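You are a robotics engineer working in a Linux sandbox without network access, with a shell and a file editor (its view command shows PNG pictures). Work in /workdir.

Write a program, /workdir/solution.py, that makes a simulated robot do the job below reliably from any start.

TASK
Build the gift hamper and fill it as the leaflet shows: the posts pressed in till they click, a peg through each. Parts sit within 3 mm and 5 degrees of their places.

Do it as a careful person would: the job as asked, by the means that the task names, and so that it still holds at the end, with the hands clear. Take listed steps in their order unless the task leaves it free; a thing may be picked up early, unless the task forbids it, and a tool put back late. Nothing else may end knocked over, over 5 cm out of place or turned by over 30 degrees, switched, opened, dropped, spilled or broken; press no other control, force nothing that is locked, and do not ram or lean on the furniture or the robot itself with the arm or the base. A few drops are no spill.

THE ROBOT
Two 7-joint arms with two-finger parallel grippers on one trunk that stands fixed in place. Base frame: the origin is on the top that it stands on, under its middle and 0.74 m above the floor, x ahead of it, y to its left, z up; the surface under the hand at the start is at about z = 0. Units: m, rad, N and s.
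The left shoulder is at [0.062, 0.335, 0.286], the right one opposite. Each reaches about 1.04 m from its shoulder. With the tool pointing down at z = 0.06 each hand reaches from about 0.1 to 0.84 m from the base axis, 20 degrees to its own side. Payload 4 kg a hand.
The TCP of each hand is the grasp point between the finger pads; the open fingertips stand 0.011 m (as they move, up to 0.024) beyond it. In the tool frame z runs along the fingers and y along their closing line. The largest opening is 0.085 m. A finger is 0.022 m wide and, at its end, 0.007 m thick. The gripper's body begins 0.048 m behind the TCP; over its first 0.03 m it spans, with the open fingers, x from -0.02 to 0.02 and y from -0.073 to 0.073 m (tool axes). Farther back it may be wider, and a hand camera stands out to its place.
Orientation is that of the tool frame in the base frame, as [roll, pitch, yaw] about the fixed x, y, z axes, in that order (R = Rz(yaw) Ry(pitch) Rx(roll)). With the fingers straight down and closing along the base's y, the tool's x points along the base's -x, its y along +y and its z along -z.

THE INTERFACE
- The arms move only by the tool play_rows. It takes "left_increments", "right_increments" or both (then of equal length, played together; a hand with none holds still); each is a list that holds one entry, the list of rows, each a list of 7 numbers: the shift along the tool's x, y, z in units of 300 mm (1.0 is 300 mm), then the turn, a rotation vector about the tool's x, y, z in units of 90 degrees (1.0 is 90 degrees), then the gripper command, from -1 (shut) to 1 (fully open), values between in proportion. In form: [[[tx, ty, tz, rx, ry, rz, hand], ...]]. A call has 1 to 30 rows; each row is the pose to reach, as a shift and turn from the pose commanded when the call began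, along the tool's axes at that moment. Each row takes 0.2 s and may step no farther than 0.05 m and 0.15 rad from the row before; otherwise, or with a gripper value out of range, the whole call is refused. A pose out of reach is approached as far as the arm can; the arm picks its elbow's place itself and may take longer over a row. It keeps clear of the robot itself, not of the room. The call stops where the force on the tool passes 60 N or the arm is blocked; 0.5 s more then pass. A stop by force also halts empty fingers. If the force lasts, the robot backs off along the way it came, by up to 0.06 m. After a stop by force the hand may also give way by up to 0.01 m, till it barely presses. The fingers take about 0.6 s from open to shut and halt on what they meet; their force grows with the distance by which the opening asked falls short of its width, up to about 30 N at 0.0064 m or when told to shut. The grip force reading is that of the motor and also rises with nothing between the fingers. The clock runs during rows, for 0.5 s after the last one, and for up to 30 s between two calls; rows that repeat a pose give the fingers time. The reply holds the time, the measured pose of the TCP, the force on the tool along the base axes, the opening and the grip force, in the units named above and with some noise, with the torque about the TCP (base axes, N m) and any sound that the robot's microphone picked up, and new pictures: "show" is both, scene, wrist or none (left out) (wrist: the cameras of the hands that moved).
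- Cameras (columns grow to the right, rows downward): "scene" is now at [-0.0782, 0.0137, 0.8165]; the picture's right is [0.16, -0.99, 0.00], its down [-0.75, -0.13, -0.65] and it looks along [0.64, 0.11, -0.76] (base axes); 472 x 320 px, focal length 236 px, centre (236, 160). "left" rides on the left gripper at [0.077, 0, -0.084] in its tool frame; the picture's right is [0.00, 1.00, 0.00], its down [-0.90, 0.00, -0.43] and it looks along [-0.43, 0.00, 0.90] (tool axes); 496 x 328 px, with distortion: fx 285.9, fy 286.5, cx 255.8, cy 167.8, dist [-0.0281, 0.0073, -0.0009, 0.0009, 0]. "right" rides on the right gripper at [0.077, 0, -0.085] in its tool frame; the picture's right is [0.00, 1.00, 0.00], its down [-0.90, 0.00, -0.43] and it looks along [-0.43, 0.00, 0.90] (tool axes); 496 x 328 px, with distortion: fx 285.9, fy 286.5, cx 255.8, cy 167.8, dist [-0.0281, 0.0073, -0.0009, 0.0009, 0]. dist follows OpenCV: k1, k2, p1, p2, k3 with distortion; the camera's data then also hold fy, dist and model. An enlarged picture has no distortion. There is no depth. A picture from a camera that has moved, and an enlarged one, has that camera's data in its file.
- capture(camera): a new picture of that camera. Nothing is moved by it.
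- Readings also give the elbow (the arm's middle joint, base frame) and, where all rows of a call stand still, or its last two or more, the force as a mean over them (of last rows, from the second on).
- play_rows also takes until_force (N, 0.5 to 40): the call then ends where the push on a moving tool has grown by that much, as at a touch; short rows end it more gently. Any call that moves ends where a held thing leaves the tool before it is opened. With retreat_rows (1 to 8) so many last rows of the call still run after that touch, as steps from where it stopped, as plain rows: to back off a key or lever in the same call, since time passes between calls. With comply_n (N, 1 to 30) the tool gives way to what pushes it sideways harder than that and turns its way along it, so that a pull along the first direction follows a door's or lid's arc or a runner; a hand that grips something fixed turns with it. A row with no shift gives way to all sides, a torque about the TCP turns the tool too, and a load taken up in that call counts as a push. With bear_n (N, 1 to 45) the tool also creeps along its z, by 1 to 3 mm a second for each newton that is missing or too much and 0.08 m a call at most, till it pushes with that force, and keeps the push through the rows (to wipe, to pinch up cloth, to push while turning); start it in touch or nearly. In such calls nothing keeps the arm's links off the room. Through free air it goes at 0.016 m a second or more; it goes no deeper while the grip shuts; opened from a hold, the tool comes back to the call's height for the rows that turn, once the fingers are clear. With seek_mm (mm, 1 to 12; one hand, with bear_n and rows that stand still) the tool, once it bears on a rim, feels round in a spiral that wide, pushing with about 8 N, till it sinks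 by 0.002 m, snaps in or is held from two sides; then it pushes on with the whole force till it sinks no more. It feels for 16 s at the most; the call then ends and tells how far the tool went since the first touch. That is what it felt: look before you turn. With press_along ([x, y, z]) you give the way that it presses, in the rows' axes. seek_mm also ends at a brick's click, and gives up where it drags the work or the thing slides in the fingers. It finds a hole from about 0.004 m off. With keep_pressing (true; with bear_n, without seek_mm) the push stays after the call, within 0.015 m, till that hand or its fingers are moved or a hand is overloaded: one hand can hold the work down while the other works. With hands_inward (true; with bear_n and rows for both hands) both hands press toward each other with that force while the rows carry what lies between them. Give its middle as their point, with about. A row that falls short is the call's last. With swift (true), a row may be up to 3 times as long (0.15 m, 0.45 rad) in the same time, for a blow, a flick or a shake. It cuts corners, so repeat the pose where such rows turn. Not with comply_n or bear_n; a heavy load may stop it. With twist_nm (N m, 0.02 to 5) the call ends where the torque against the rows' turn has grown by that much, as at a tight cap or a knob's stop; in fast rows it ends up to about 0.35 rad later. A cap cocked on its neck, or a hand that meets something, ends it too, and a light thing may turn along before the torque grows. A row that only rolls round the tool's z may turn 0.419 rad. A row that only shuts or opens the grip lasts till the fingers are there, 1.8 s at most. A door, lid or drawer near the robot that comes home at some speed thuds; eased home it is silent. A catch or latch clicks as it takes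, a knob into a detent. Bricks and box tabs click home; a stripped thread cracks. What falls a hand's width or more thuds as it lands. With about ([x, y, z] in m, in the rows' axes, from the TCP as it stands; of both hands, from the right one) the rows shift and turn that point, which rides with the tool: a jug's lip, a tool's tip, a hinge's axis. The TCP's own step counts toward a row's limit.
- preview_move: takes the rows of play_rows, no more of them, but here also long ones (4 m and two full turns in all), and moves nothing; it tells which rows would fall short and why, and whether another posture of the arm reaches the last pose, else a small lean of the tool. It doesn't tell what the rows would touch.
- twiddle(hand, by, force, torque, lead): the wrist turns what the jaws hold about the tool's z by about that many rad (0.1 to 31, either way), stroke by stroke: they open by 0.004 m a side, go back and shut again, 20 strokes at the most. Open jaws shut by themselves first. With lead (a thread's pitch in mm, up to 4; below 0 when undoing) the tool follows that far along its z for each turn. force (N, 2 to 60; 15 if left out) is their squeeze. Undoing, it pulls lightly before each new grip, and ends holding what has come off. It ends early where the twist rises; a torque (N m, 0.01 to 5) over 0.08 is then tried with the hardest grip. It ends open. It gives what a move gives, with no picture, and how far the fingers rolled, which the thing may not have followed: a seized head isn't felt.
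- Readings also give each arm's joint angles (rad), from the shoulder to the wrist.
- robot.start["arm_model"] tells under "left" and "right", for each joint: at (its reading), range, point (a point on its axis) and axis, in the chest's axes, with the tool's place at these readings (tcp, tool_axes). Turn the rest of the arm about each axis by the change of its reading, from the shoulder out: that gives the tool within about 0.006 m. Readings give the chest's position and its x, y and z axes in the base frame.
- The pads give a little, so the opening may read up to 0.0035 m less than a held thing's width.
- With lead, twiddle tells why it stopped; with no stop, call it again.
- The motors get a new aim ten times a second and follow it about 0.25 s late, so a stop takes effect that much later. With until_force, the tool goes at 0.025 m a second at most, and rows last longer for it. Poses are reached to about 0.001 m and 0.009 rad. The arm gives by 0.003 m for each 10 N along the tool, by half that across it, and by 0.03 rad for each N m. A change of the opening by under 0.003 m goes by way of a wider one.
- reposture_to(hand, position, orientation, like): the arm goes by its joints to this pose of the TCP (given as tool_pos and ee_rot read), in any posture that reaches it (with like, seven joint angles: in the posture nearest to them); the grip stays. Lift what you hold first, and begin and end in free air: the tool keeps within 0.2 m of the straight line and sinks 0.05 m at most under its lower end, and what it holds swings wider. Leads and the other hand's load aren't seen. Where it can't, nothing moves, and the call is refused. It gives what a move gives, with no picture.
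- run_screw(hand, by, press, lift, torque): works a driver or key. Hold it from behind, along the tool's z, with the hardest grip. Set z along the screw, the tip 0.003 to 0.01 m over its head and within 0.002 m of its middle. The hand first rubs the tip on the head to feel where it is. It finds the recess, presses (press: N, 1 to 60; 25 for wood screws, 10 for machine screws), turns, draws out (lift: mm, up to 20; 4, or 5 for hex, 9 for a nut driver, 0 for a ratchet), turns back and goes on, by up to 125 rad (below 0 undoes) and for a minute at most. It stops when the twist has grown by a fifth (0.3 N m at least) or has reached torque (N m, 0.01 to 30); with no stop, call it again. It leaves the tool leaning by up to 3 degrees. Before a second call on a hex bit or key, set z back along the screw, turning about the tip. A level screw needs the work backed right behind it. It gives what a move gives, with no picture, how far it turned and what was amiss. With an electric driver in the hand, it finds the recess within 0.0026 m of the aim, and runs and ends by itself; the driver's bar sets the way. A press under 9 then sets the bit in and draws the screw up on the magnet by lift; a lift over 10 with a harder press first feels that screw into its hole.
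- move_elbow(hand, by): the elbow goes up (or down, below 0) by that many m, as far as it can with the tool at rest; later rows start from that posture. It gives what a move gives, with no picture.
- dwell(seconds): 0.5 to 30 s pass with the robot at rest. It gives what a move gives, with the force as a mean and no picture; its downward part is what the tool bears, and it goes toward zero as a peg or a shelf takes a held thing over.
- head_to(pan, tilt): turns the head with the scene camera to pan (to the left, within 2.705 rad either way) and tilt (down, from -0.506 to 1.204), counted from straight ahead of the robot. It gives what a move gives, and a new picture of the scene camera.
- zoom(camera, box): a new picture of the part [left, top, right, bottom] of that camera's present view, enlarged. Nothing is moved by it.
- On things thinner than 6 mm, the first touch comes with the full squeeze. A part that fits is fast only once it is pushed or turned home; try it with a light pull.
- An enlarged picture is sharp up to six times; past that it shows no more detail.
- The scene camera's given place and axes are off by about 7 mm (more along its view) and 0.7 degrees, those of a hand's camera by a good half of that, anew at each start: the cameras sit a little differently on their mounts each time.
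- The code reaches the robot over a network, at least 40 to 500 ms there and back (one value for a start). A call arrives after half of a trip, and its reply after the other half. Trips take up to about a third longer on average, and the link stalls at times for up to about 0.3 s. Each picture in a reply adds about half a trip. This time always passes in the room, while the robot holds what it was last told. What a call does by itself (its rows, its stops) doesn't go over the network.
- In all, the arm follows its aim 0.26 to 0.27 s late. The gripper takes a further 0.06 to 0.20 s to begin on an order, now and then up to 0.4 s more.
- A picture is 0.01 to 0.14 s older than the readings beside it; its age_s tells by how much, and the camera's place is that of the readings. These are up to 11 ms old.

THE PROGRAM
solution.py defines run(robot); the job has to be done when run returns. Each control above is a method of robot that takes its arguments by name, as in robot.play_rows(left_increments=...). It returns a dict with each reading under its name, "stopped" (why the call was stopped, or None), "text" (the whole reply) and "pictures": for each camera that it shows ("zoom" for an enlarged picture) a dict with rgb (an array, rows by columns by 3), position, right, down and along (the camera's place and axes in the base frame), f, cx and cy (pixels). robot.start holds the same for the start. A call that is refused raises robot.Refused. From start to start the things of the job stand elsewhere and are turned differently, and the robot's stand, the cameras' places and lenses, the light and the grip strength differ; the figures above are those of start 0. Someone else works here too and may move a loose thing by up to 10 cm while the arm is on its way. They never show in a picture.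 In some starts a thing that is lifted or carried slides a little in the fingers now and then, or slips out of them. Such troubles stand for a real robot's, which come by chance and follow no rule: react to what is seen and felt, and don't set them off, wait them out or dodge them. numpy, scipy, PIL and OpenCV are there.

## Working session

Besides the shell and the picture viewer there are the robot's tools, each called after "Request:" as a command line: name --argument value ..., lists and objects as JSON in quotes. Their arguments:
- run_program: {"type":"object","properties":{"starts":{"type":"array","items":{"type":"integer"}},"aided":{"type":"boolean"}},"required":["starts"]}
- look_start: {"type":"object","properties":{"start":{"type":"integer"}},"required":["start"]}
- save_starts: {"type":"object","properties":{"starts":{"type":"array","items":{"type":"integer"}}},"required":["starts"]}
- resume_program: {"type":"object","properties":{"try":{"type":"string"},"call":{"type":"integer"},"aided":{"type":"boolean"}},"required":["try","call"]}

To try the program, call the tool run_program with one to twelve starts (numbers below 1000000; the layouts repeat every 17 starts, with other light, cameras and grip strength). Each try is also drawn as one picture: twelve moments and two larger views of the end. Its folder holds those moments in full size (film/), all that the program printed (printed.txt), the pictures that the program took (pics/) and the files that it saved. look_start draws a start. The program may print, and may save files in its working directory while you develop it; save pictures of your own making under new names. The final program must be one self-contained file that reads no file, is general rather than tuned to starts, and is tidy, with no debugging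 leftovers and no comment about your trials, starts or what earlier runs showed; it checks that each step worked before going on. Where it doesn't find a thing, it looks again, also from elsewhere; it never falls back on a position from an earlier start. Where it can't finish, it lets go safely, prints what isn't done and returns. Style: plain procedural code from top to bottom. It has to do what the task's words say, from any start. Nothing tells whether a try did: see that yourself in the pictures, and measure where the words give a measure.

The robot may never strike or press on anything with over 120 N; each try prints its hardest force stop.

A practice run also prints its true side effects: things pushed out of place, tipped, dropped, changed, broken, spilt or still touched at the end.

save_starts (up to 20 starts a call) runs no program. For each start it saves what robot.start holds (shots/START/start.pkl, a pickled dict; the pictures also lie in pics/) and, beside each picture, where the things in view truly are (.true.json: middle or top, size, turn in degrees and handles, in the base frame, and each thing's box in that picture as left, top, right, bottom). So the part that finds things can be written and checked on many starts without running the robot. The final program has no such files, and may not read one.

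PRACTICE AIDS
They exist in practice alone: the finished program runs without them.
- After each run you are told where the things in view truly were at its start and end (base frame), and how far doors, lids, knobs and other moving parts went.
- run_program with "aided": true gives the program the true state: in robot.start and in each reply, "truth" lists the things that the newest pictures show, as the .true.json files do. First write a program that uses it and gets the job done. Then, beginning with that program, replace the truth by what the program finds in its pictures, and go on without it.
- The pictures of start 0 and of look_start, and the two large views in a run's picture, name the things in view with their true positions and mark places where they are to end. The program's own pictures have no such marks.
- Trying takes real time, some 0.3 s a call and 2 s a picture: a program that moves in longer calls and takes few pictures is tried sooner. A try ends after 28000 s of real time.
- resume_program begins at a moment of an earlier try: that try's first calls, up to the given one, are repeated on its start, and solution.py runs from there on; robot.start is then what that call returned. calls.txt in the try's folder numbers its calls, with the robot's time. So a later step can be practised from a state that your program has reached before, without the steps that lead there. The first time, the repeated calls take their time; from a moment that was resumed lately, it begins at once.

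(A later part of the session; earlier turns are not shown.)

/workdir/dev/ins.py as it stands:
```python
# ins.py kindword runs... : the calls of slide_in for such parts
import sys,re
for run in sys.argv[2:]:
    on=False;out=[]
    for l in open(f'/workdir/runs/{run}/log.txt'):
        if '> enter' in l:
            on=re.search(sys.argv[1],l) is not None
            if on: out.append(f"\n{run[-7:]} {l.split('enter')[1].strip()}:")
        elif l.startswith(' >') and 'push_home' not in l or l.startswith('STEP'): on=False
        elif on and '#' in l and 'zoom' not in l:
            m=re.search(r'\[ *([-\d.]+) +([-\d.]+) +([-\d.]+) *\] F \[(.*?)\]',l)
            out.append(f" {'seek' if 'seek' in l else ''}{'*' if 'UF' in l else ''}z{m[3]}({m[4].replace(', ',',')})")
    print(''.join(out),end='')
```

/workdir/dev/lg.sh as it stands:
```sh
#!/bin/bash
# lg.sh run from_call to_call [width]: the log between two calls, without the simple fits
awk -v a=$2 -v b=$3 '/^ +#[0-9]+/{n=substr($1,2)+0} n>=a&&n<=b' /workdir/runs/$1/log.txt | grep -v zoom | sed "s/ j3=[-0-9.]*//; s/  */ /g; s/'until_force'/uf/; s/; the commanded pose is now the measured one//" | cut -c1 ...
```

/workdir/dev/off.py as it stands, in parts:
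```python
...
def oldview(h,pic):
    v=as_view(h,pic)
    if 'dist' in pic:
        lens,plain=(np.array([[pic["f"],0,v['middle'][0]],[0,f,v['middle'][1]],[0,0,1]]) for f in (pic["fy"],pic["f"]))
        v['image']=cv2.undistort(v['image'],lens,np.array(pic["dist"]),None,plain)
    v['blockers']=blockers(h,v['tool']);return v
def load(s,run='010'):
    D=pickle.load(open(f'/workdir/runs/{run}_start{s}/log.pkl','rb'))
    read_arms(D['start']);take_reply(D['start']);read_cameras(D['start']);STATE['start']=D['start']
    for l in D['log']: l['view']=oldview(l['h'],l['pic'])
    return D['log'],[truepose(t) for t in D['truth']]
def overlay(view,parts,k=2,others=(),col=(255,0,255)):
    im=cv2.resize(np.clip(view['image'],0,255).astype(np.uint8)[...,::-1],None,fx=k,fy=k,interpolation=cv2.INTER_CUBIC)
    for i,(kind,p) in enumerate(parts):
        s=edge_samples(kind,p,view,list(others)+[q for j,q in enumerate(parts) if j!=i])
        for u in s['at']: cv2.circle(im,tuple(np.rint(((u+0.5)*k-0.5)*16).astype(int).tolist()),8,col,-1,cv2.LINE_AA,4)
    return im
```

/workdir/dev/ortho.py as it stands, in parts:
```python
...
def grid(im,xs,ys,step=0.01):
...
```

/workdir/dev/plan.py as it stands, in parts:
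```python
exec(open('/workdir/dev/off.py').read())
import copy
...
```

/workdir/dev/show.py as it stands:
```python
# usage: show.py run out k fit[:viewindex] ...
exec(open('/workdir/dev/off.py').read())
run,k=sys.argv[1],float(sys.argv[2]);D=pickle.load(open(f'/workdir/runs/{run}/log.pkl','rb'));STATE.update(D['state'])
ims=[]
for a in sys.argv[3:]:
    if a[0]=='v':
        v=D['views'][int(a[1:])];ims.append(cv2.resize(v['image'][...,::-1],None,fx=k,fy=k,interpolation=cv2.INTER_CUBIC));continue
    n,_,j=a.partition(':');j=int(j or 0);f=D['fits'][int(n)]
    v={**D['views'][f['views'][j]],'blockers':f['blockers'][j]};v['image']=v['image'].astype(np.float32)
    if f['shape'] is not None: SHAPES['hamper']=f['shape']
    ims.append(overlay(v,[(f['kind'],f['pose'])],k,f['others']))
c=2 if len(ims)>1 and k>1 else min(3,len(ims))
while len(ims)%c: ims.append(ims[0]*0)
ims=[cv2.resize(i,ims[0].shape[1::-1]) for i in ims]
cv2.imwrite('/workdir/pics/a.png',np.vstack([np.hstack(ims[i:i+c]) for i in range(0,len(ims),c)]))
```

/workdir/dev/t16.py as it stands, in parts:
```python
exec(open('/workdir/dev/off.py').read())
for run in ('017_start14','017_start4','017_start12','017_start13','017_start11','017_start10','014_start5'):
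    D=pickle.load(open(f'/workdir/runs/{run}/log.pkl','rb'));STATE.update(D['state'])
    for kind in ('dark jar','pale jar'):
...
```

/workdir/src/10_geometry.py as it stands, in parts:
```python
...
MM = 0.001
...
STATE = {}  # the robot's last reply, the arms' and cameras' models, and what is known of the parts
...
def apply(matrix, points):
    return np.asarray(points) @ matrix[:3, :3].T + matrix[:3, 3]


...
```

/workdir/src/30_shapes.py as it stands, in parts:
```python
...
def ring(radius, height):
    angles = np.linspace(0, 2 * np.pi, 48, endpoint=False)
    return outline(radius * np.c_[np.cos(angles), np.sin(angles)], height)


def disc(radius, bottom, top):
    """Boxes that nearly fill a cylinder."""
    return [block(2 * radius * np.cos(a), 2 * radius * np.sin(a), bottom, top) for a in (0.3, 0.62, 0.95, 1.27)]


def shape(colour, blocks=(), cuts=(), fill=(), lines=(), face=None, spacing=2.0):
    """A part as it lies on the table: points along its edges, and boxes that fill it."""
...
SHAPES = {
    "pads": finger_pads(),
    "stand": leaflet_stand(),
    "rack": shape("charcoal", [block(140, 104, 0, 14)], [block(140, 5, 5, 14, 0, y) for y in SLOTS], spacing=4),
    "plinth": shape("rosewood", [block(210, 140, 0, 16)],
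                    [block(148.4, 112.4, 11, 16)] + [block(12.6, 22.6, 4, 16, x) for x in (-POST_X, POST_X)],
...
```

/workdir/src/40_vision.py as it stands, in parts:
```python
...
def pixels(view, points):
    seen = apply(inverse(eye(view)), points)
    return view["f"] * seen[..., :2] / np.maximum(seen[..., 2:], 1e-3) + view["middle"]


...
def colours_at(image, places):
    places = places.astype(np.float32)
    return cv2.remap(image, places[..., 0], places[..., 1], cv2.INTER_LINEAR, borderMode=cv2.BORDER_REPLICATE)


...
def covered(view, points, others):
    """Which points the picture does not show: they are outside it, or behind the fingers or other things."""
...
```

```bash
cd /workdir && export OMP_NUM_THREADS=1 OPENBLAS_NUM_THREADS=1 && dev/lg.sh 018_start12 452 512 170 | cut -c1-150 | grep -v "move_elbow\|o=85" | awk '!/fit.*red bar v\[[0-9]*\] /||c++%3==0'; grep "fit.*red bar v\[47" runs/018_start12/log.txt | cut -c1-30
```

```text
 #452 t=773 l n=2 [372.8 537.4 57.3] F [0.3, 1.1, -0.6] T [0.01, -0.04, 0.0] o=57.4/0
 #453 t=774 l n=2 [372.8 537.3 57.3] F [-0.7, 0.3, 0.3] T [0.03, 0.01, 0.01] o=57.4/0
 lined up [ 0.18 0.59 -0.29] [-1.6 -2. 3.1]
 #454 t=776 l n=7 {uf: 5} [372.2 536.1 37.7] F [1.0, -0.7, -0.3] T [-0.02, -0.01, 0.02] o=57.4/0
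 #455 t=778 l n=1 [372.1 536. 37.5] F [0.4, -0.2, -0.2] T [-0.02, -0.01, -0.02] o=43.3/22
 #456 t=780 l n=7 [371.6 536.3 96.8] F [-0.6, -0.5, -0.7] T [0.02, -0.01, 0.0] o=43.3/22
 fit[227] red bar v[457] su=0.81 col=0.71 d=[ 0.99 0.1 -0.84] [ 0.2 1. -2.2] at [371.1 537. 58.5]
 LOAD moved 1.7mm 3mrad [ 1.22 0.09 -1.15] [ 0.6 0.3 -2.7]
 > seat_part red bar cpu 73
 > aim_at_seat red bar cpu 73
 #458 t=784 l n=15 [541.7 356.7 282.3] F [-0.8, 0.0, -2.2] T [-0.02, 0.0, -0.04] o=43.3/22
 #459 t=788 l n=14 [575.4 64.7 180.2] F [-0.1, -0.8, -0.7] T [0.02, -0.03, 0.01] o=43.3/22
 fit[230] red bar v[460] su=0.94 col=0.74 d=[0.04 0. 0.04] [-0. -0. -0.3] at [575.5 65.8 141.6]
 LOAD moved 0.1mm 0mrad [0.04 0. 0.04] [-0. -0. -0.3]
 #461 t=790 l n=4 [573.6 64.7 149.7] F [-0.1, 0.7, -0.7] T [0.05, 0.0, -0.02] o=43.3/22
 fit[233] red bar v[462] su=0.93 col=0.74 d=[ 0.03 -0.01 0.07] [-0.2 -0.2 -0.3] at [573.8 65.6 111.3]
 LOAD moved 0.0mm 0mrad [-0. -0.01 0.02] [-0.1 -0.2 -0. ]
 fit[236] hamper v[444, 460, 462] su=0.72 col=1.00 d=[-0.09 0.11 0.39] [ 2.9 2.2 -1. ] at [572.9 116.1 0.4]
 fit[237] shallow tray v[444, 460, 462] su=0.77 col=0.81 d=[ 0.22 -0.03 -0.12] [-0.5 -0.5 0.9] at [573.1 116.5 65.3]
 #463 t=792 l n=2 [574.3 64.5 146.3] F [-0.3, 0.0, -0.9] T [0.03, 0.0, 0.01] o=43.3/22
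 #464 t=793 l n=2 [575.2 65.6 146.7] F [0.3, 0.5, -0.9] T [0.0, 0.02, 0.0] o=43.3/22
 lined up [ 0.71 0.42 -0.26] [-0.4 -2.5 0.4]
 > enter red bar cpu 74
 #465 t=795 l n=6 {uf: 3} [574.9 66.9 140.7] F [0.0, -0.2, -2.0] T [-0.07, 0.01, 0.03] o=43.3/22
 > push_home red bar cpu 74
 #466 t=796 l n=6 {uf: 6} [575.1 66.1 130.9] F [0.7, -0.6, -1.9] T [-0.03, 0.04, -0.02] o=43.3/21
 > let_go cpu 74
 #467 t=798 l n=1 [575. 66.1 130.7] F [0.7, 0.2, -0.1] T [0.01, 0.0, -0.02] o=47.8/0
 #468 t=799 l n=5 [574.7 64.8 191.3] F [-1.0, -0.4, 0.5] T [0.02, -0.01, -0.03] o=47.8/0
 > look_round cpu 74
 #469 t=802 l n=8 [541.6 79.5 221.8] F [1.0, 0.3, 0.1] T [0.0, -0.03, -0.02] o=47.8/0
 fit[238] hamper v[471] su=0.84 col=1.00 d=[ 0.16 -0.14 -0.24] [ 0.3 0.7 -0.6] at [573. 116.3 -0.2]
 fit[239] hamper v[474] su=0.69 col=1.00 d=[-0.4 0.08 -0.02] [ 1.7 4.3 -0.4] at [573. 115.9 -0. ]
 fit[240] hamper v[471, 474] su=0.78 col=1.00 d=[-0.32 0.12 -0.1 ] [ 1.4 4.2 -0.3] at [572.9 116. -0.1]
 fit[241] red bar v[471, 474] su=0.58 col=0.83 d=[-1.03 0.28 -0.14] [-0.1 -0. 15.1] at [575.2 65.4 74. ]
 fit[242] red bar v[474, 471] su=0.55 col=0.68 d=[1.46 1.25 2.31] [ 9.8 44.1 2.5] at [572.7 64.3 76.4]
 fit[243] red bar v[474, 471] su=0.70 col=0.73 d=[ 0.6 1.3 -6.12] [-42.8 18.3 -4.4] at [574.3 64.6 86.2]
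 SEATED red bar miss=14.0 [-0.12 1.04 12.09] [-45. 14.8 -3.1]
 > recover cpu 75
 missing before []
 > survey cpu 75
 > hunt red bar cpu 77
 LOCATE[0] red bar v[479, 481, 484, 486] merit=0.109 middle [575.3 65.6 106.4] z-row [ 0.1 0.8 -0.6]
 > look_round cpu 87
 fit[244] hamper v[488] su=0.85 col=1.00 d=[ 0.34 0.01 -0.04] [ 0.2 1.2 -0.7] at [572.9 115.9 -0. ]
 fit[245] hamper v[490] su=0.79 col=1.00 d=[-0.7 -0.53 0.18] [1.1 3.3 0.5] at [573.4 115.3 0.2]
 fit[246] hamper v[492] su=0.78 col=1.00 d=[ 0.28 -0.06 -0.14] [1.1 1.2 0.5] at [572.9 116.2 -0.1]
 fit[247] hamper v[497] su=0.90 col=1.00 d=[ 0.24 0.09 -0.11] [0.7 0.5 0.1] at [572.8 116.2 -0.1]
 LOCATE[1] red bar v[488, 490, 492, 497] merit=0.250 middle [576.1 66.4 98.4] z-row [-0.2 0. -0.98]
 fit[248] red bar v[488, 490, 492, 497] su=0.63 col=0.87 d=[1.05 0.21 0.25] [ 8.1 0.5 -2.6] at [579.5 66.4 109.7]
 missing after []
STEP 10 red bar call 497 cpu 99
 > choose red bar cpu 99
 > take red bar left cost=2.4 open=57 grasp=[-15. 0. 37.51] [3141.6 0. 0. ] cpu 115
 #498 t=892 l n=1 [531.9 153.3 244.1] F [0.5, 0.3, -0.2] T [0.0, 0.02, 0.0] o=57.0/0
 #499 t=894 l n=10 [538.6 46.3 230.3] F [0.8, -0.1, -0.1] T [-0.01, 0.0, -0.02] o=57.0/0
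 #500 t=897 l n=10 [569. 70.3 188. ] F [0.9, 0.0, 0.4] T [0.01, -0.02, 0.02] o=57.0/0
 fit[249] red bar v[501] su=0.78 col=0.75 d=[-3.04 1.79 -1.51] [ -4.4 -1.3 -11.6] at [571.3 67.9 85.4]
 #502 t=899 l n=4 [563.1 71.3 152.9] F [-0.7, 0.0, 0.2] T [0.01, 0.0, -0.02] o=57.0/0
 #504 t=900 l n=2 [565.1 70.7 151.9] F [0.3, -0.7, 0.5] T [-0.02, 0.0, 0.04] o=57.0/0
 #505 t=901 l n=2 [566.3 70.8 152.2] F [0.4, -0.9, -0.7] T [0.0, -0.01, 0.0] o=57.0/0
 #506 t=902 l n=2 [565.2 71.8 151.2] F [-0.3, 0.3, -0.5] T [0.01, -0.02, 0.01] o=57.0/0
 lined up [-0.44 -0.51 0.62] [-6.7 -4.6 -1.1]
 #507 t=904 l n=9 {uf: 5} [566.5 69.8 125.4] F [-0.4, 0.3, 1.0] T [-0.01, 0.03, -0.02] o=57.0/0
 #508 t=906 l n=1 [566.8 70.1 125.6] F [-0.5, -0.3, 0.6] T [-0.04, 0.01, -0.02] o=0.1/16
 #509 t=907 l n=1 [566.9 70.1 125.5] F [-0.3, 0.0, 0.2] T [-0.01, -0.04, -0.01] o=56.8/0
 #510 t=909 l n=6 [564.7 73.7 186.1] F [0.7, -0.2, 1.7] T [-0.03, 0.0, -0.02] o=56.8/0
 ! SETBACK in take the fingers did not close on the red bar
 ! SETBACK in choose the fingers did not close on the red bar
 > recover cpu 116
 missing before ['red bar']
 > survey cpu 116
 #511 t=912 l n=11 [602.9 383.9 277.6] F [0.7, -0.4, -0.5] T [-0.02, 0.0, 0.02] o=56.8/0
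 #512 t=915 l n=10 [498.5 598.4 339.5] F [-0.2, 0.9, 0.3] T [-0.01, 0.01, 0.05] o=56.8/0
  fit[241] red bar v[471, 474]
  fit[242] red bar v[474, 471]
  fit[243] red bar v[474, 471]
```

```bash
cd /workdir && export OMP_NUM_THREADS=1 OPENBLAS_NUM_THREADS=1 && python3 dev/show.py 018_start12 1.4 241:0 243:0 248:1 248:2 249 v526
```

```text
(no output)
```

View /workdir/pics/a.png

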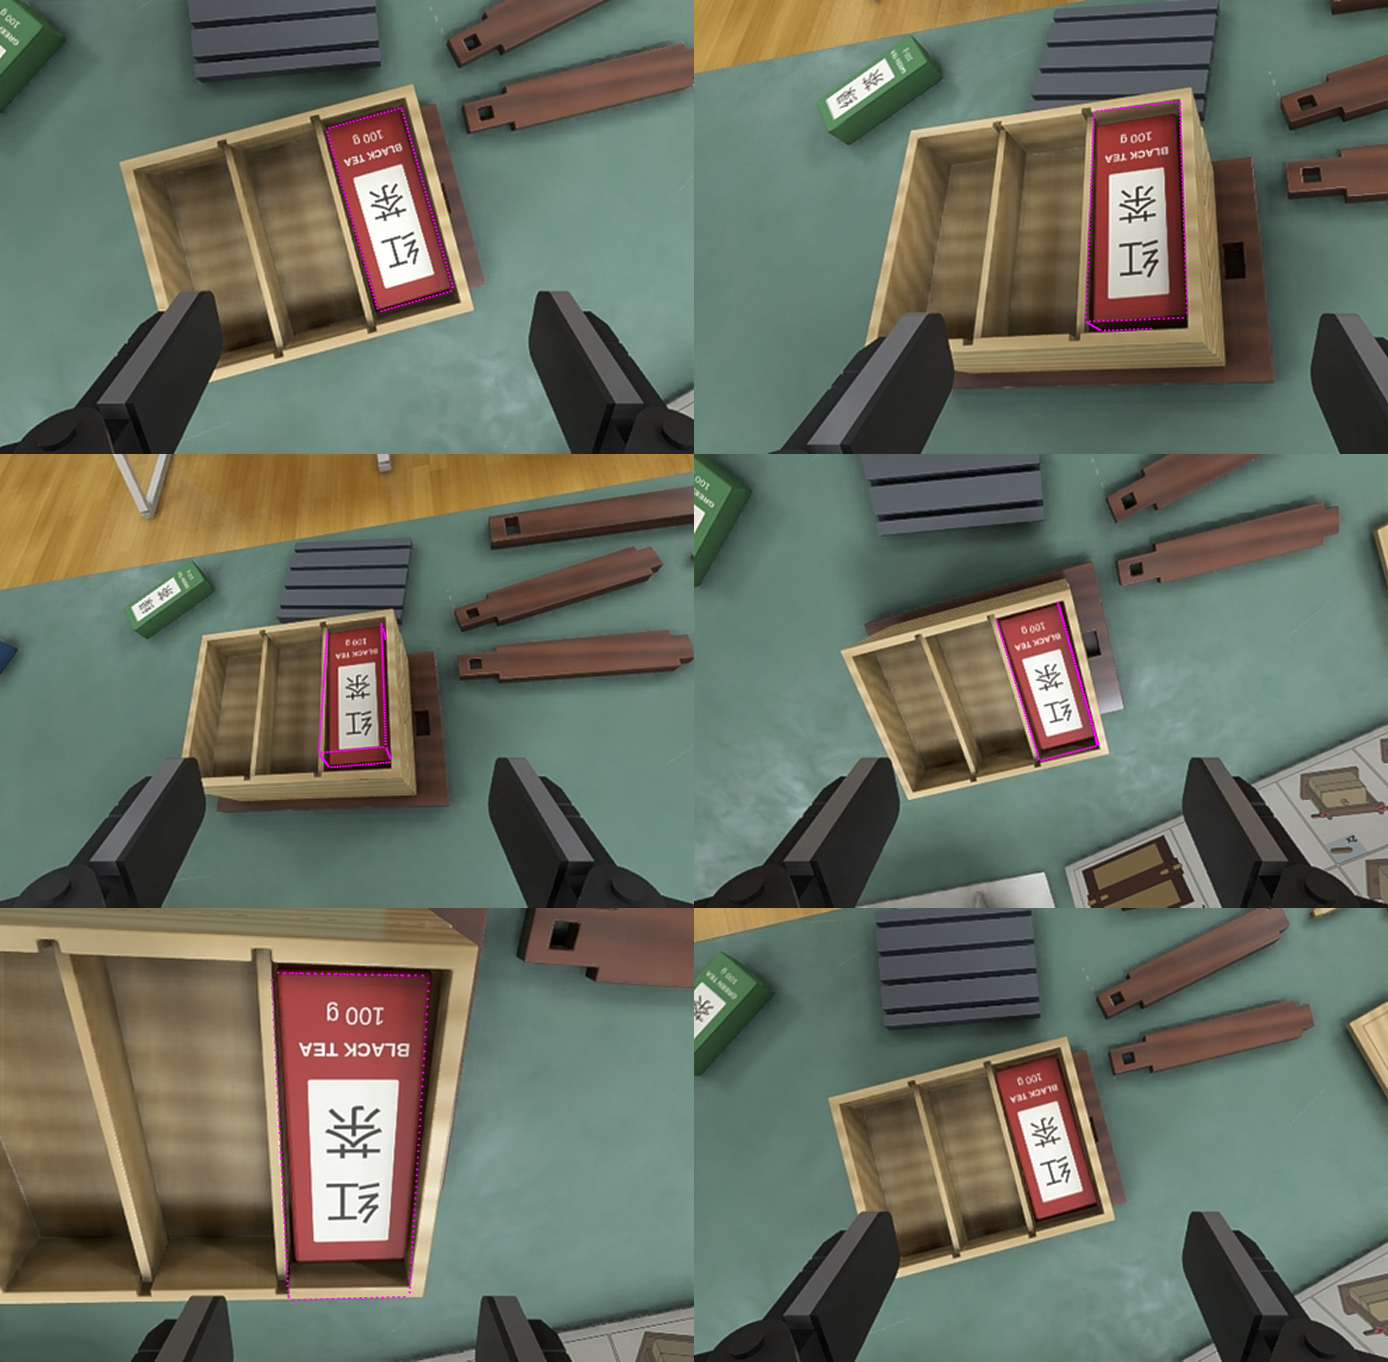

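```bash
cd /workdir && grep -n "STEP\|SETBACK\|SEATED\|LOCATE\|missing\|REFUSED\|Trace\|hand_over\|set_down" runs/018_start4/log.txt | cut -c1-140; python3 dev/ins.py 'post|rail|peg' 018_start4
```

```text
11:STEP 0 deep tray call 10 cpu 36
81: SEATED deep tray miss=0.9 [-0.06  0.6   0.11] [-0.1  1.4  3. ]
82:STEP 1 long divider call 45 cpu 38
104: ! SETBACK in take the long divider slipped out of the fingers
106:  missing before ['long divider']
121: LOCATE[0] long divider v[63, 65, 69, 71] merit=0.302 middle [703.7 109.3  27.8] z-row [ 0.04 -0.22  0.97]
138: LOCATE[1] long divider v[73, 76, 80, 85] merit=0.403 middle [701.8 113.2  20.1] z-row [-0.01 -0.04  1.  ]
140:  missing after []
141:STEP 1 long divider call 85 cpu 65
345: SEATED long divider miss=0.4 [-0.13  0.28  0.03] [0.  0.  0.9]
346:STEP 2 short divider call 226 cpu 70
428: SEATED short divider miss=0.4 [-0.04 -0.26  0.13] [0.  0.  1.6]
429:STEP 3 pale jar call 270 cpu 72
497: SEATED pale jar miss=0.6 [ 0.27 -0.49 -0.06] [0.1 0.3 0. ]
498:STEP 4 dark jar call 303 cpu 74
562: SEATED dark jar miss=0.7 [ 0.22  0.66 -0.1 ] [0.  0.3 0. ]
563:STEP 5 dark jar call 332 cpu 76
624: SEATED dark jar miss=0.4 [-0.42  0.01 -0.08] [ 0.1  0.2 -0. ]
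625:STEP 6 pale jar call 358 cpu 79
692: SEATED pale jar miss=0.4 [-0.38 -0.14 -0.05] [0.  0.3 0. ]
693:STEP 7 shallow tray call 390 cpu 82
835: SEATED shallow tray miss=1.0 [ 0.85 -0.11 -0.26] [0.1 0.3 1.2]
836:STEP 8 plain divider call 459 cpu 87
932: SEATED plain divider miss=0.7 [ 0.7  -0.08 -0.05] [0.  0.1 0.2]
933:STEP 9 plain divider call 514 cpu 92
1166: SEATED plain divider miss=0.6 [ 0.54 -0.26  0.08] [0.  0.  0.2]
1167:STEP 10 red bar call 679 cpu 99
1231: SEATED red bar miss=1.5 [ 0.86  0.02 -0.6 ] [-0.6 -0.3 13.3]
1232:STEP 11 green bar call 708 cpu 102
1300: SEATED green bar miss=0.6 [ 0.48  0.09 -0.36] [-0.1 -0.1 -0.9]
1301:STEP 12 blue bar call 741 cpu 106
1366: SEATED blue bar miss=0.9 [ 0.38 -0.53 -0.6 ] [ 0.3 -0.2 -1.4]
1367:STEP 13 lid call 771 cpu 110
1446: SEATED lid miss=1.7 [1.46 0.53 0.23] [ 2.3 -3.5 -0.7]
1447:STEP 14 post call 815 cpu 113
1524: SEATED post miss=2.3 [ 0.24 -0.68  2.09] [ 1.   0.5 -0.6]
1526:STEP 15 post call 857 cpu 118
1549: > set_down cpu 132
1658: SEATED post miss=1.9 [ 0.13 -0.18  1.72] [-7.5  0.   0.1]
1660:STEP 16 rail call 928 cpu 136
1736: SEATED rail miss=0.9 [-0.78 -0.12 -0.37] [-0.1  0.4 -1.4]
1737:STEP 17 peg call 968 cpu 140
1761: > set_down cpu 144
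1790: ! SETBACK in take the peg is not where it was
1792:  missing before ['peg']
1811:  missing after []
1812:STEP 17 peg call 1017 cpu 147
1876: SEATED peg miss=1.1 [ 1.12 -0.02  0.01] [-0.1 -0.1 -1.8]
1877:STEP 18 peg call 1046 cpu 151
1947: SEATED peg miss=1.6 [-1.37 -0.78  0.07] [0.2 0.  0.5]

_start4 post cpu 116: z162.1(0.1,0.6,-0.3) z155.9(-1.1,0.8,4.1) z154.6(1.1,1.9,14.5)
_start4 post cpu 134: *z171.7(-0.3,0.9,1.1) z182.8(-0.1,0.2,-0.5)
_start4 post cpu 135: *z174.2(0.2,0.1,0.5) *z173.8(-0.5,0.8,-0.3) seekz164.1(0.3,0.8,0.3) z164.1(-0.7,0.8,2.7)
_start4 rail cpu 138: z214.2(-0.1,0.5,-0.6) z183.2(0.6,0.7,-0.3)
_start4 peg cpu 150: z195.3(0.5,0.9,0.3) z195.4(0.4,0.7,-0.4)
_start4 peg cpu 153: z195.3(0.1,-0.2,-0.3) z195.3(-0.4,-0.2,-0.3)
```

View /workdir/runs/018_start4/film.png

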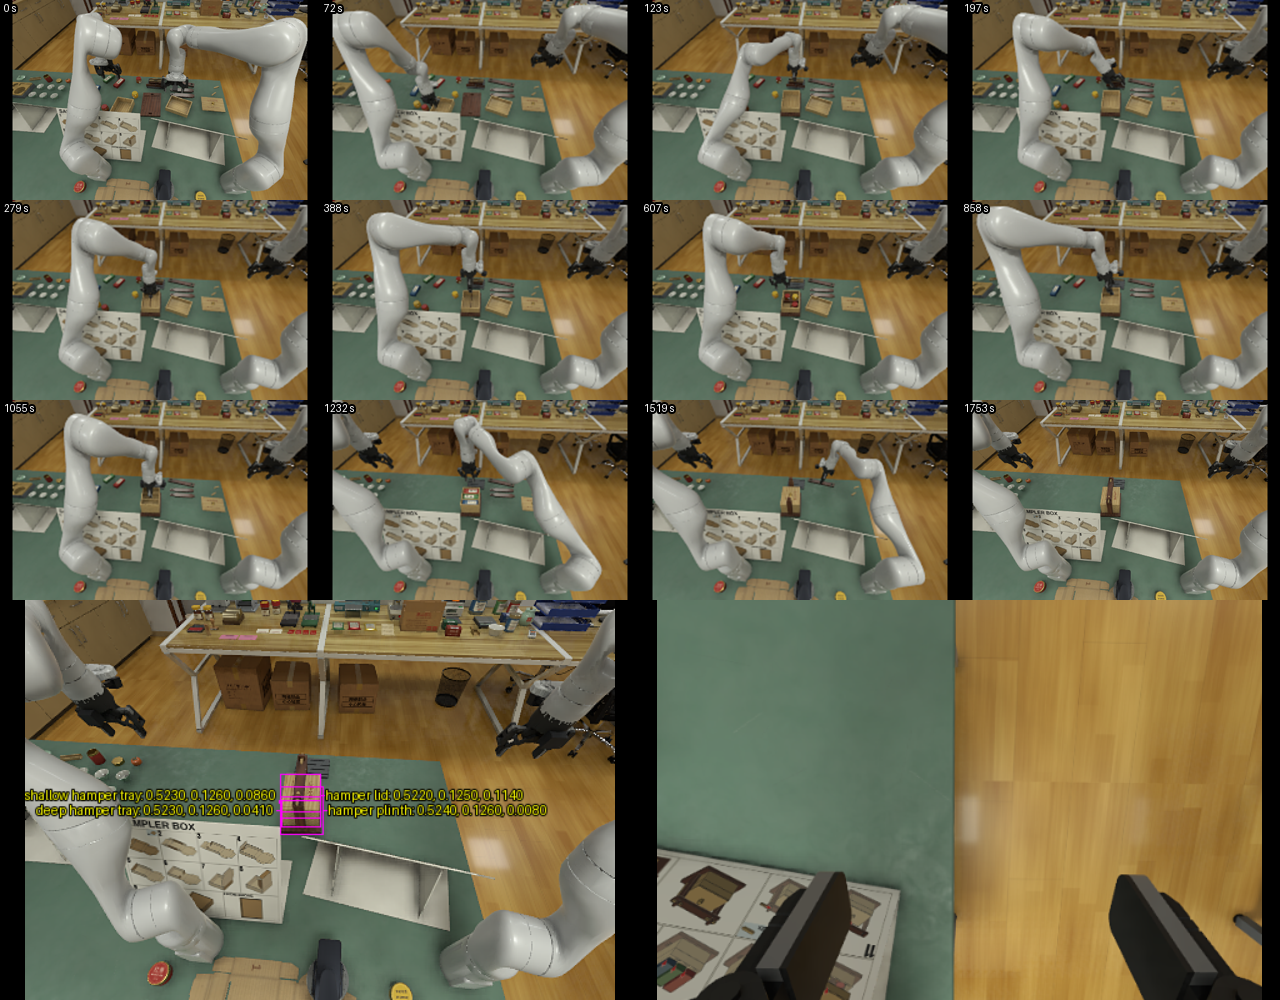

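```bash
cd /workdir && f(){ dev/lg.sh $1 $2 $3 150 | grep -v "l n=2 \|r n=2 \|move_elbow" | awk '!/fit.*divider v\[[0-9]*\] /||c++%3==0' | sed 's/ o=[0-9./]*//; s/stopped in row/s/; s/(.* hand)//; s/ t=[0-9]*//'; }; f 018_start4 88 222
```

```text
 fit[25] hamper v[89] su=0.95 col=1.00 d=[-0.42 0.17 0.13] [-0.4 1.4 1.7] at [525.3 125.5 0.1]
 > take long divider left cost=0.0 open=13 grasp=[ 0. 0. 39.] [ 0. 3141.6 0. ] cpu 66
 #90 l n=1 [549.9 128.3 201.2] F [-0.4, 0.6, -0.2] T [-0.02, 0.0, -0.01]
 #91 l n=17 [699.1 112.1 103.1] F [-0.7, -1.3, 0.7] T [-0.01, 0.0, 0.02]
 fit[26] long divider v[93] su=0.96 col=0.92 d=[-0.62 0.14 0.08] [-5.6 2.1 -0.6] at [701.9 113.4 5.5]
 #94 l n=4 [701.8 114.9 70.5] F [1.4, 0.2, -0.2] T [0.01, -0.01, -0.04]
 lined up [0. 0.29 0.07] [-2.7 -0.2 -2.1]
 #98 l n=9 {uf: 5} [700.8 113.6 44.1] F [0.3, -1.1, 0.2] T [0.0, 0.0, -0.01]
 #99 l n=1 [701. 113.8 44. ] F [0.2, 1.2, 0.9] T [0.0, -0.04, 0.01]
 #100 l n=7 [700.6 113.4 104.1] F [-0.1, -0.4, 0.5] T [0.0, -0.01, 0.04]
 fit[29] long divider v[101] su=0.90 col=0.85 d=[-1.12 -0.03 0.42] [ 0.1 0. -1.5] at [701.3 113.2 66.3]
 LOAD moved 0.1mm 1mrad [-0.04 -0.02 0.04] [ 0. 0.3 -0.8]
 > seat_part long divider cpu 66
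 > aim_at_seat long divider cpu 66
 #102 l n=17 [527.2 126.5 151.5] F [0.3, -0.2, 0.7] T [-0.01, 0.0, 0.0]
 fit[32] long divider v[103] su=0.90 col=0.83 d=[-1.03 -0.01 0.66] [ 0. 0. -0.2] at [527.1 126. 114.1]
 LOAD moved 0.4mm 1mrad [-0.41 0.01 0.01] [-0. 0.2 0.7]
 #104 l n=4 [525.1 126.2 118.4] F [-0.1, 0.4, -0.4] T [-0.01, 0.0, 0.01]
 fit[35] long divider v[105] su=0.90 col=0.85 d=[-1.61 -0.02 0.46] [ 0.1 0. -0.6] at [525.3 125.4 80.8]
 LOAD moved 0.1mm 0mrad [ 0.11 -0. -0. ] [ 0. -0.1 -0.5]
 fit[37] hamper v[89, 103, 105] su=0.96 col=1.00 d=[-0.03 -0.08 0.26] [-0.6 1.8 -0. ] at [525.4 125.6 0.3]
 fit[38] deep tray v[89, 103, 105] su=0.97 col=0.92 d=[-0.02 0. 0.01] [-0. 0.3 0. ] at [525.4 125.6 11.3]
 lined up [-0.3 0.34 -0.61] [0.9 7.3 2.5]
 > thread long divider cpu 67
 > square_up long divider cpu 67
 #114 l n=20 {uf: 7} [526.7 117. 108.8] F [-0.4, 1.0, 1.2] T [0.04, -0.01, -0.01] s 17 : UF
 lined up [ 0.01 -0.22 0.5 ] [-2.7 -2.1 1.5]
 #118 l n=12 {uf: 1.5} [526.3 125.5 108. ] F [0.5, 1.0, -0.7] T [0.0, 0.0, 0.01] s 11 : UF
 lined up [-0.01 0.18 -0.5 ] [ 2.4 5.9 -2.5]
 #129 l n=16 {uf: 1.5} [525.3 125.6 108.1] F [-0.4, -0.5, 0.2] T [-0.01, 0.09, -0.02] s 13 : UF
 lined up [ 0. 0.01 -0.2 ] [ 2.4 4.9 -2.5]
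 #135 l n=15 {uf: 1.5} [525.2 125.6 106.9] F [-0.4, -1.0, 0.4] T [-0.03, 0.0, 0.02] s 11 : UF
 lined up [ 0.1 0.06 -0.4 ] [ 4.3 -6.1 -0.4]
 #140 l n=15 {uf: 1.5} [525.4 125.3 107.2] F [0.8, 0.2, 0.0] T [-0.01, -0.01, 0.02] s 13 : UF
 lined up [-0.36 -0.24 -0.1 ] [-3.8 2.9 -0.5]
 #146 l n=14 {uf: 1.5} [525.9 126.1 107.7] F [-0.3, -0.4, -0.3] T [-0.01, -0.01, -0.01] s 11 : UF
 lined up [0.17 0.09 0.1 ] [ 4.3 -5.1 0.6]
 #155 l n=14 {uf: 1.5} [526.2 125.1 107.9] F [-0.4, -0.6, -0.2] T [0.0, -0.02, -0.01] s 7 : UF
 lined up [ 0.42 -0.3 -0.59] [-3.7 2.9 1.5]
 #165 l n=16 {uf: 1.5} [525.8 124.4 108.4] F [-0.2, -0.7, -0.2] T [0.0, 0.03, -0.03] s 10 : UF
 lined up [-0.08 -0.32 -0.2 ] [-2.6 2.9 -0.5]
 #169 l n=15 {uf: 1.5} [525.2 126.2 107.6] F [-0.1, 0.1, 0.2] T [-0.01, -0.05, -0.03] s 11 : UF
 #170 l n=3 [525.8 126.1 124.1] F [-0.7, -1.2, -0.1] T [-0.01, 0.01, 0.03]
 > aim_at_seat long divider cpu 67
 #171 l n=4 [525. 125.3 151.9] F [1.0, 0.2, -0.9] T [-0.01, -0.01, 0.03]
 fit[40] long divider v[172] su=0.92 col=0.80 d=[-0.56 0.08 0.54] [-0.3 0. -1.3] at [525.2 124.7 114.2]
 LOAD moved 0.4mm 1mrad [-0.42 0.1 0.03] [-0.1 0.3 -0.9]
 #173 l n=4 [525.4 126.2 118.5] F [-0.1, 0.0, 0.5] T [0.02, 0.01, 0.05]
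 fit[43] long divider v[174] su=0.90 col=0.83 d=[-0.57 0.06 0.37] [-0.2 0. -1.8] at [525.3 125.7 80.6]
 LOAD moved 0.0mm 0mrad [-0. -0.01 -0. ] [ 0. -0.1 -0.3]
 fit[45] hamper v[89, 172, 174] su=0.95 col=1.00 d=[0.09 0.12 0.23] [-1. 3. -0.4] at [525.3 125.5 0.2]
 fit[46] deep tray v[89, 172, 174] su=0.96 col=0.92 d=[ 0.02 0.01 -0. ] [ 0. 0.2 -0.2] at [525.2 125.5 11.2]
 lined up [ 0.11 -0.21 -0.36] [1. 0.1 2.1]
 > thread long divider cpu 68
 > square_up long divider cpu 68
 #178 l n=20 {uf: 7} [524.4 117.8 109. ] F [1.0, -0.4, 0.9] T [0.04, 0.04, -0.02] s 14 : UF
 lined up [ 0.22 0.1 -0.3 ] [-1. 0.8 2. ]
 #184 l n=15 {uf: 1.5} [524.7 125.5 108.3] F [0.1, 0.1, -0.1] T [0.02, -0.03, -0.01] s 12 : UF
 lined up [0.22 0. 0. ] [ 4. 0.8 -3. ]
 #194 l n=14 {uf: 1.5} [524.9 125.3 107.5] F [-0.1, -0.3, 2.6] T [0.01, 0.12, -0.02]
 lined up [ 0.13 0.02 -0.6 ] [-5.1 0.8 5. ]
 #204 l n=16 {uf: 1.5} [524.6 125.2 107.5] F [-0.1, 0.3, 0.5] T [0.03, 0.0, 0.01] s 10 : UF
 lined up [ 0.23 -0.22 0.3 ] [-5. 0.8 -3. ]
 #214 l n=13 {uf: 1.5} [523.8 125.4 107.9] F [-0.6, -0.6, 0.5] T [0.0, 0.08, -0.01] s 8 : UF
 lined up [ 0.16 -0.2 0.1 ] [-5. -7.2 -2.9]
 #218 l n=13 {uf: 1.5} [524.8 125.8 105.8] F [-0.4, 0.9, 0.0] T [0.02, 0.0, -0.01]
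 > push_home long divider cpu 68
 #219 l n=25 {uf: 3.5} [525.1 125.8 59. ] F [-1.0, 0.0, 0.7] T [0.01, -0.05, -0.01] s 25 : UF
 > let_go cpu 69
 #220 l n=1 [525.1 125.9 58.9] F [0.9, 0.4, 0.3] T [-0.01, 0.04, 0.01]
 #221 l n=5 [524.8 125.6 119. ] F [0.7, -0.7, -0.7] T [-0.03, -0.03, -0.01]
 > look_round cpu 69
 #222 l n=8 [492.1 131.8 166.2] F [-0.5, -0.6, -0.2] T [0.0, -0.02, 0.0]
```

```bash
cd /workdir && f(){ dev/lg.sh $1 $2 $3 150 | grep -v "l n=2 \|r n=2 \|move_elbow\|lined up\|fit.*divider v\[[0-9]*\] " | sed 's/ o=[0-9./]*//; s/stopped in row/s/; s/(.* hand)//; s/ t=[0-9]*//'; }; f 018_start4 530 676; grep "fit.*plain divider v\[5[2-9][0-9]\]\|fit.*plain divider v\[6[0-9][0-9]\]" runs/018_start4/log.txt | cut -c1-120 | head -14
```

```text
 LOAD moved 0.1mm 0mrad [-0.12 0.02 0.01] [-0. -0.2 0.1]
 > seat_part plain divider cpu 94
 > aim_at_seat plain divider cpu 94
 #531 l n=15 [496.6 129.9 184.1] F [-0.5, 0.2, 0.2] T [0.02, 0.0, 0.0]
 LOAD moved 0.1mm 1mrad [-0.04 -0.05 -0.04] [ 0. 0.2 -0.6]
 #534 l n=4 [496.5 129.5 152.9] F [0.5, -0.1, -0.3] T [0.0, 0.0, 0.01]
 LOAD moved 0.2mm 0mrad [0.19 0.01 0.04] [-0. -0. -0.]
 fit[229] hamper v[517, 533, 535] su=0.86 col=1.00 d=[ 0.11 -0.13 0.02] [4.2 1.4 0.1] at [522.2 125.4 0. ]
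 fit[230] shallow tray v[517, 533, 535] su=0.91 col=0.94 d=[ 0.02 -0.02 0.03] [ 0.3 -0. 0.3] at [522. 125.7 65. ]
 > thread plain divider cpu 96
 > square_up plain divider cpu 96
 #540 l n=21 {uf: 7} [504.7 129.5 145.6] F [-0.2, -0.1, 0.7] T [-0.01, 0.01, -0.04] s 14 : UF
 #552 l n=13 {uf: 1.5} [496.3 130.4 144.7] F [0.5, 0.4, -0.5] T [0.04, 0.03, -0.01] s 7 : UF
 #557 l n=15 {uf: 1.5} [496.3 129.7 144.1] F [0.7, -0.4, 0.7] T [-0.03, -0.04, 0.0] s 15 : UF
 #563 l n=13 {uf: 1.5} [496.5 130.4 144.7] F [1.2, 0.0, 0.9] T [0.02, 0.0, 0.04] s 8 : UF
 #569 l n=13 {uf: 1.5} [496.4 128.8 144.2] F [-0.1, -0.2, -0.2] T [0.0, -0.01, -0.02] s 9 : UF
 #574 l n=15 {uf: 1.5} [496. 130.6 144.9] F [0.1, -0.3, 1.0] T [0.02, -0.04, 0.0] s 11 : UF
 #582 l n=14 {uf: 1.5} [496.1 129.9 144.1] F [0.0, 0.2, 1.0] T [-0.05, -0.02, 0.06] s 14 : UF
 #591 l n=17 {uf: 1.5} [496.5 130.2 144. ] F [0.2, 0.2, 0.2] T [0.0, 0.02, 0.0] s 13 : UF
 #597 l n=14 {uf: 1.5} [496.1 129. 145.4] F [0.4, -0.3, -0.5] T [0.05, -0.07, -0.02] s 9 : UF
 > aim_at_seat plain divider cpu 96
 #599 l n=4 [495.9 131. 186.5] F [0.1, 0.3, 0.6] T [0.01, -0.01, -0.03]
 LOAD moved 0.3mm 1mrad [-0.12 -0.25 -0.02] [-1. 0. -0.6]
 #601 l n=4 [497.8 129.8 155.3] F [-0.1, 1.3, -0.4] T [0.01, 0.01, 0.02]
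 LOAD moved 0.1mm 0mrad [-0.04 0.04 -0.01] [0.1 0. 0. ]
 fit[237] hamper v[517, 600, 602] su=0.86 col=1.00 d=[-0.07 0.12 0.14] [6.1 2.3 0.1] at [522.3 125.3 0.1]
 fit[238] shallow tray v[517, 600, 602] su=0.92 col=0.94 d=[ 0.02 -0.04 0.01] [0.3 0.2 0.3] at [522.1 125.7 65.1]
 > thread plain divider cpu 97
 > square_up plain divider cpu 97
 #610 l n=21 {uf: 7} [504.4 131.7 144.9] F [0.7, 0.7, 0.9] T [0.05, 0.05, -0.01] s 20 : UF
 #618 l n=13 {uf: 1.5} [496.4 129.6 144.3] F [-0.8, -1.0, 0.4] T [-0.02, 0.01, 0.03] s 9 : UF
 #628 l n=16 {uf: 1.5} [495.3 129.9 144.9] F [1.3, 0.2, 0.8] T [0.0, -0.02, 0.02] s 10 : UF
 #638 l n=13 {uf: 1.5} [497.4 130.8 144.3] F [-0.9, 0.1, 0.9] T [-0.02, -0.02, 0.0] s 10 : UF
 #641 l n=13 {uf: 1.5} [495.4 129.4 144.8] F [0.5, 0.8, 0.8] T [-0.02, -0.03, 0.02] s 9 : UF
 #647 l n=13 {uf: 1.5} [495.7 130.3 144.4] F [1.4, 0.4, -0.1] T [0.0, 0.0, 0.01] s 9 : UF
 #656 l n=14 {uf: 1.5} [496.5 129.2 143.4] F [-0.1, -0.4, 0.2] T [0.04, -0.03, -0.03] s 8 : UF
 #664 l n=11 {uf: 1.5} [496.2 129.8 142.7] F [0.9, 0.5, 0.1] T [-0.03, -0.02, 0.01] s 10 : UF
 > push_home plain divider cpu 97
 #665 l n=16 {uf: 3.5} [496.7 129.4 122.6] F [2.2, -0.2, -0.8] T [0.05, -0.06, -0.02] s 13 : UF
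 > let_go cpu 97
 #666 l n=1 [495.6 129.1 123.1] F [0.0, -0.2, 0.5] T [-0.01, 0.02, -0.03]
 #667 l n=5 [494.6 130.3 182.8] F [-0.2, -0.2, -0.4] T [-0.02, -0.01, 0.02]
 > press_down plain divider plain divider cpu 97
 > press_on cpu 97
 #668 l n=1 [494.5 130.2 183. ] F [0.7, -0.2, -0.1] T [0.01, -0.03, 0.02]
 #669 l n=6 [497.2 120. 162.9] F [0.1, 0.2, -0.1] T [-0.02, 0.01, 0.01]
 #670 l n=3 [497.6 120.4 140.5] F [-0.2, 0.2, -0.3] T [0.01, -0.02, 0.05]
 #671 l n=20 {uf: 10} [498.3 119.5 122.7] F [-0.1, 0.2, 2.6] T [0.02, 0.0, 0.02]
 #672 l n=4 [496. 121.1 162.2] F [-0.7, 1.1, -0.2] T [-0.03, -0.02, -0.01]
 > look_round cpu 97
 #673 l n=17 [464.6 130.3 215.3] F [-0.6, 0.7, -0.5] T [-0.01, -0.03, 0.0]
 #675 l n=1 [464.5 130.3 215. ] F [-0.6, -0.8, -0.3] T [-0.02, 0.0, 0.0]
  fit[218] plain divider v[520] su=0.96 col=0.97 d=[-1.15 -2.35  0.  ] [ 0.   0.  -0.4] at [778.  111.2   5. ]
  fit[219] plain divider v[522] su=0.84 col=0.90 d=[0.02 0.1  0.  ] [ 0.  -0.  -0.2] at [778.  111.2   5. ]
  fit[220] plain divider v[530] su=0.90 col=0.90 d=[-0.12  0.02  0.01] [-0.  -0.2  0.1] at [772.1 113.7  66.2]
  fit[221] plain divider v[530] su=0.90 col=0.90 d=[-0.29  0.02  0.86] [-0.  -0.   0.1] at [772.1 113.8  67.1]
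  fit[222] plain divider v[530] su=0.90 col=0.88 d=[-0.65  0.02  4.44] [-0.  -0.   0.1] at [772.  114.2  70.6]
  fit[223] plain divider v[533] su=0.73 col=0.90 d=[-0.16 -0.03 -0.03] [ 0.   0.  -0.5] at [496.3 124.4 146.1]
  fit[224] plain divider v[533] su=0.74 col=0.90 d=[-0.49 -0.02  0.05] [-0.1  0.  -0.9] at [496.3 124.8 146.1]
  fit[225] plain divider v[533] su=0.74 col=0.90 d=[-0.59 -0.    0.88] [-0.2  0.  -1. ] at [496.3 124.9 147. ]
  fit[226] plain divider v[535] su=0.74 col=0.90 d=[ 0.03 -0.01  0.01] [ 0.   0.  -0.6] at [495.9 124.4 115.1]
  fit[227] plain divider v[535] su=0.74 col=0.90 d=[ 0.04 -0.01  0.02] [-0.2  0.  -1. ] at [495.9 124.4 115.1]
  fit[228] plain divider v[535] su=0.73 col=0.91 d=[0.03 0.01 0.26] [-0.2  0.  -1.1] at [495.9 124.4 115.4]
  fit[231] plain divider v[600] su=0.71 col=0.91 d=[-0.12 -0.25 -0.02] [-1.   0.  -0.6] at [495.2 125.7 147. ]
  fit[232] plain divider v[600] su=0.72 col=0.90 d=[-0.54 -0.29  0.2 ] [-3.5  0.  -1.4] at [495.1 126.1 147.2]
  fit[233] plain divider v[600] su=0.71 col=0.91 d=[-0.75 -0.27  1.97] [-3.4  0.  -1.5] at [495.1 126.3 149. ]
```

```bash
cd /workdir && cat dev/x2.py | cut -c1-200 | head -40; ls runs/018_start4 runs/018_start4/pics | head -30; sed -n 1,5p runs/018_start4/calls.txt | cut -c1-200; sed -n 44,47p runs/018_start4/calls.txt | cut -c1-200
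```

```text
_first_survey = first_survey
def first_survey(robot):
    repose(robot, "right", pointing_down((0.42, -0.17, 0.3), 0, -0.55))
    p = robot.zoom(camera="right", box=[0, 40, 380, 291])["pictures"]["zoom"]
    cv2.imwrite("leaf.png", np.asarray(p["rgb"])[..., ::-1])
    _first_survey(robot)
runs/018_start4:
calls.txt
film
film.png
log.pkl
log.txt
pics
printed.txt
solution.py

runs/018_start4/pics:
000_left.json
000_left.png
000_right.json
000_right.png
000_scene.json
000_scene.png
006_zoom.json
006_zoom.png
008_zoom.json
008_zoom.png
011_zoom.json
011_zoom.png
013_zoom.json
013_zoom.png
016_zoom.json
016_zoom.png
019_zoom.json
019_zoom.png
022_zoom.json
1 10.5 s reposture_to
2 20.4 s reposture_to
3 21.4 s play_rows
4 21.4 s zoom
5 24.3 s play_rows
44 101.8 s play_rows
45 101.8 s zoom
46 104.4 s play_rows
47 104.5 s zoom
```

```bash
cd /workdir && export OMP_NUM_THREADS=1 OPENBLAS_NUM_THREADS=1 && cat > /tmp/a.py <<'E'
exec(open('/workdir/dev/off.py').read())
import matplotlib;matplotlib.use('Agg');import matplotlib.pyplot as plt
fig,ax=plt.subplots(2,2,figsize=(13,8));ims=[]
for run in ('018_start12','018_start4','014_start5'):
  D=pickle.load(open(f'runs/{run}/log.pkl','rb'));STATE.update(D['state'])
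  for f in [f for f in D['fits'] if f['kind']=='lid'][:2]:
    v={**D['views'][f['views'][0]],'blockers':f['blockers'][0],'clear':None};v['image']=v['image'].astype(np.float32)
    d=np.arange(-3,14,0.1)
    for axis in (0,1):
      for sg in (-1,1):
        s=np.linspace(-45,45,40);P=np.zeros((len(d),40,3));P[...,2]=11.5;P[...,axis]=sg*((80,62)[axis]-d)[:,None];P[...,1-axis]=s
        W=apply(f['pose'],P.reshape(-1,3)*MM);ok=~covered(v,W,[]).reshape(len(d),40).any(0)
        if ok.sum()>8: ax[0,axis].plot(d,colours_at(v['image'],pixels(v,W).reshape(len(d),40,2)).mean(2)[:,ok].mean(1))
    c=pixels(v,apply(f['pose'],(0,0,0.022))).astype(int);k=4
    SHAPES['x']=shape('red',fill=disc(1,20,21),lines=ring(7.5,28.5)+ring(9,11.5)+ring(9,26))
    o=overlay(v,[('x',f['pose'])],k);ims.append(cv2.resize(cv2.getRectSubPix(o,(400,400),tuple((c*k).astype(float))),(300,300)))
for a in ax[0]: a.grid();a.set_xticks(range(-3,14))
ax[1,0].imshow(np.hstack(ims[:3])[...,::-1]);ax[1,1].imshow(np.hstack(ims[3:])[...,::-1]);plt.tight_layout();plt.savefig('pics/a.png')
E
python3 /tmp/a.py
```

```text
Traceback (most recent call last):
  File "/tmp/a.py", line 2, in <module>
    import matplotlib;matplotlib.use('Agg');import matplotlib.pyplot as plt
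    ^^^^^^^^^^^^^^^^^
ModuleNotFoundError: No module named 'matplotlib'
```

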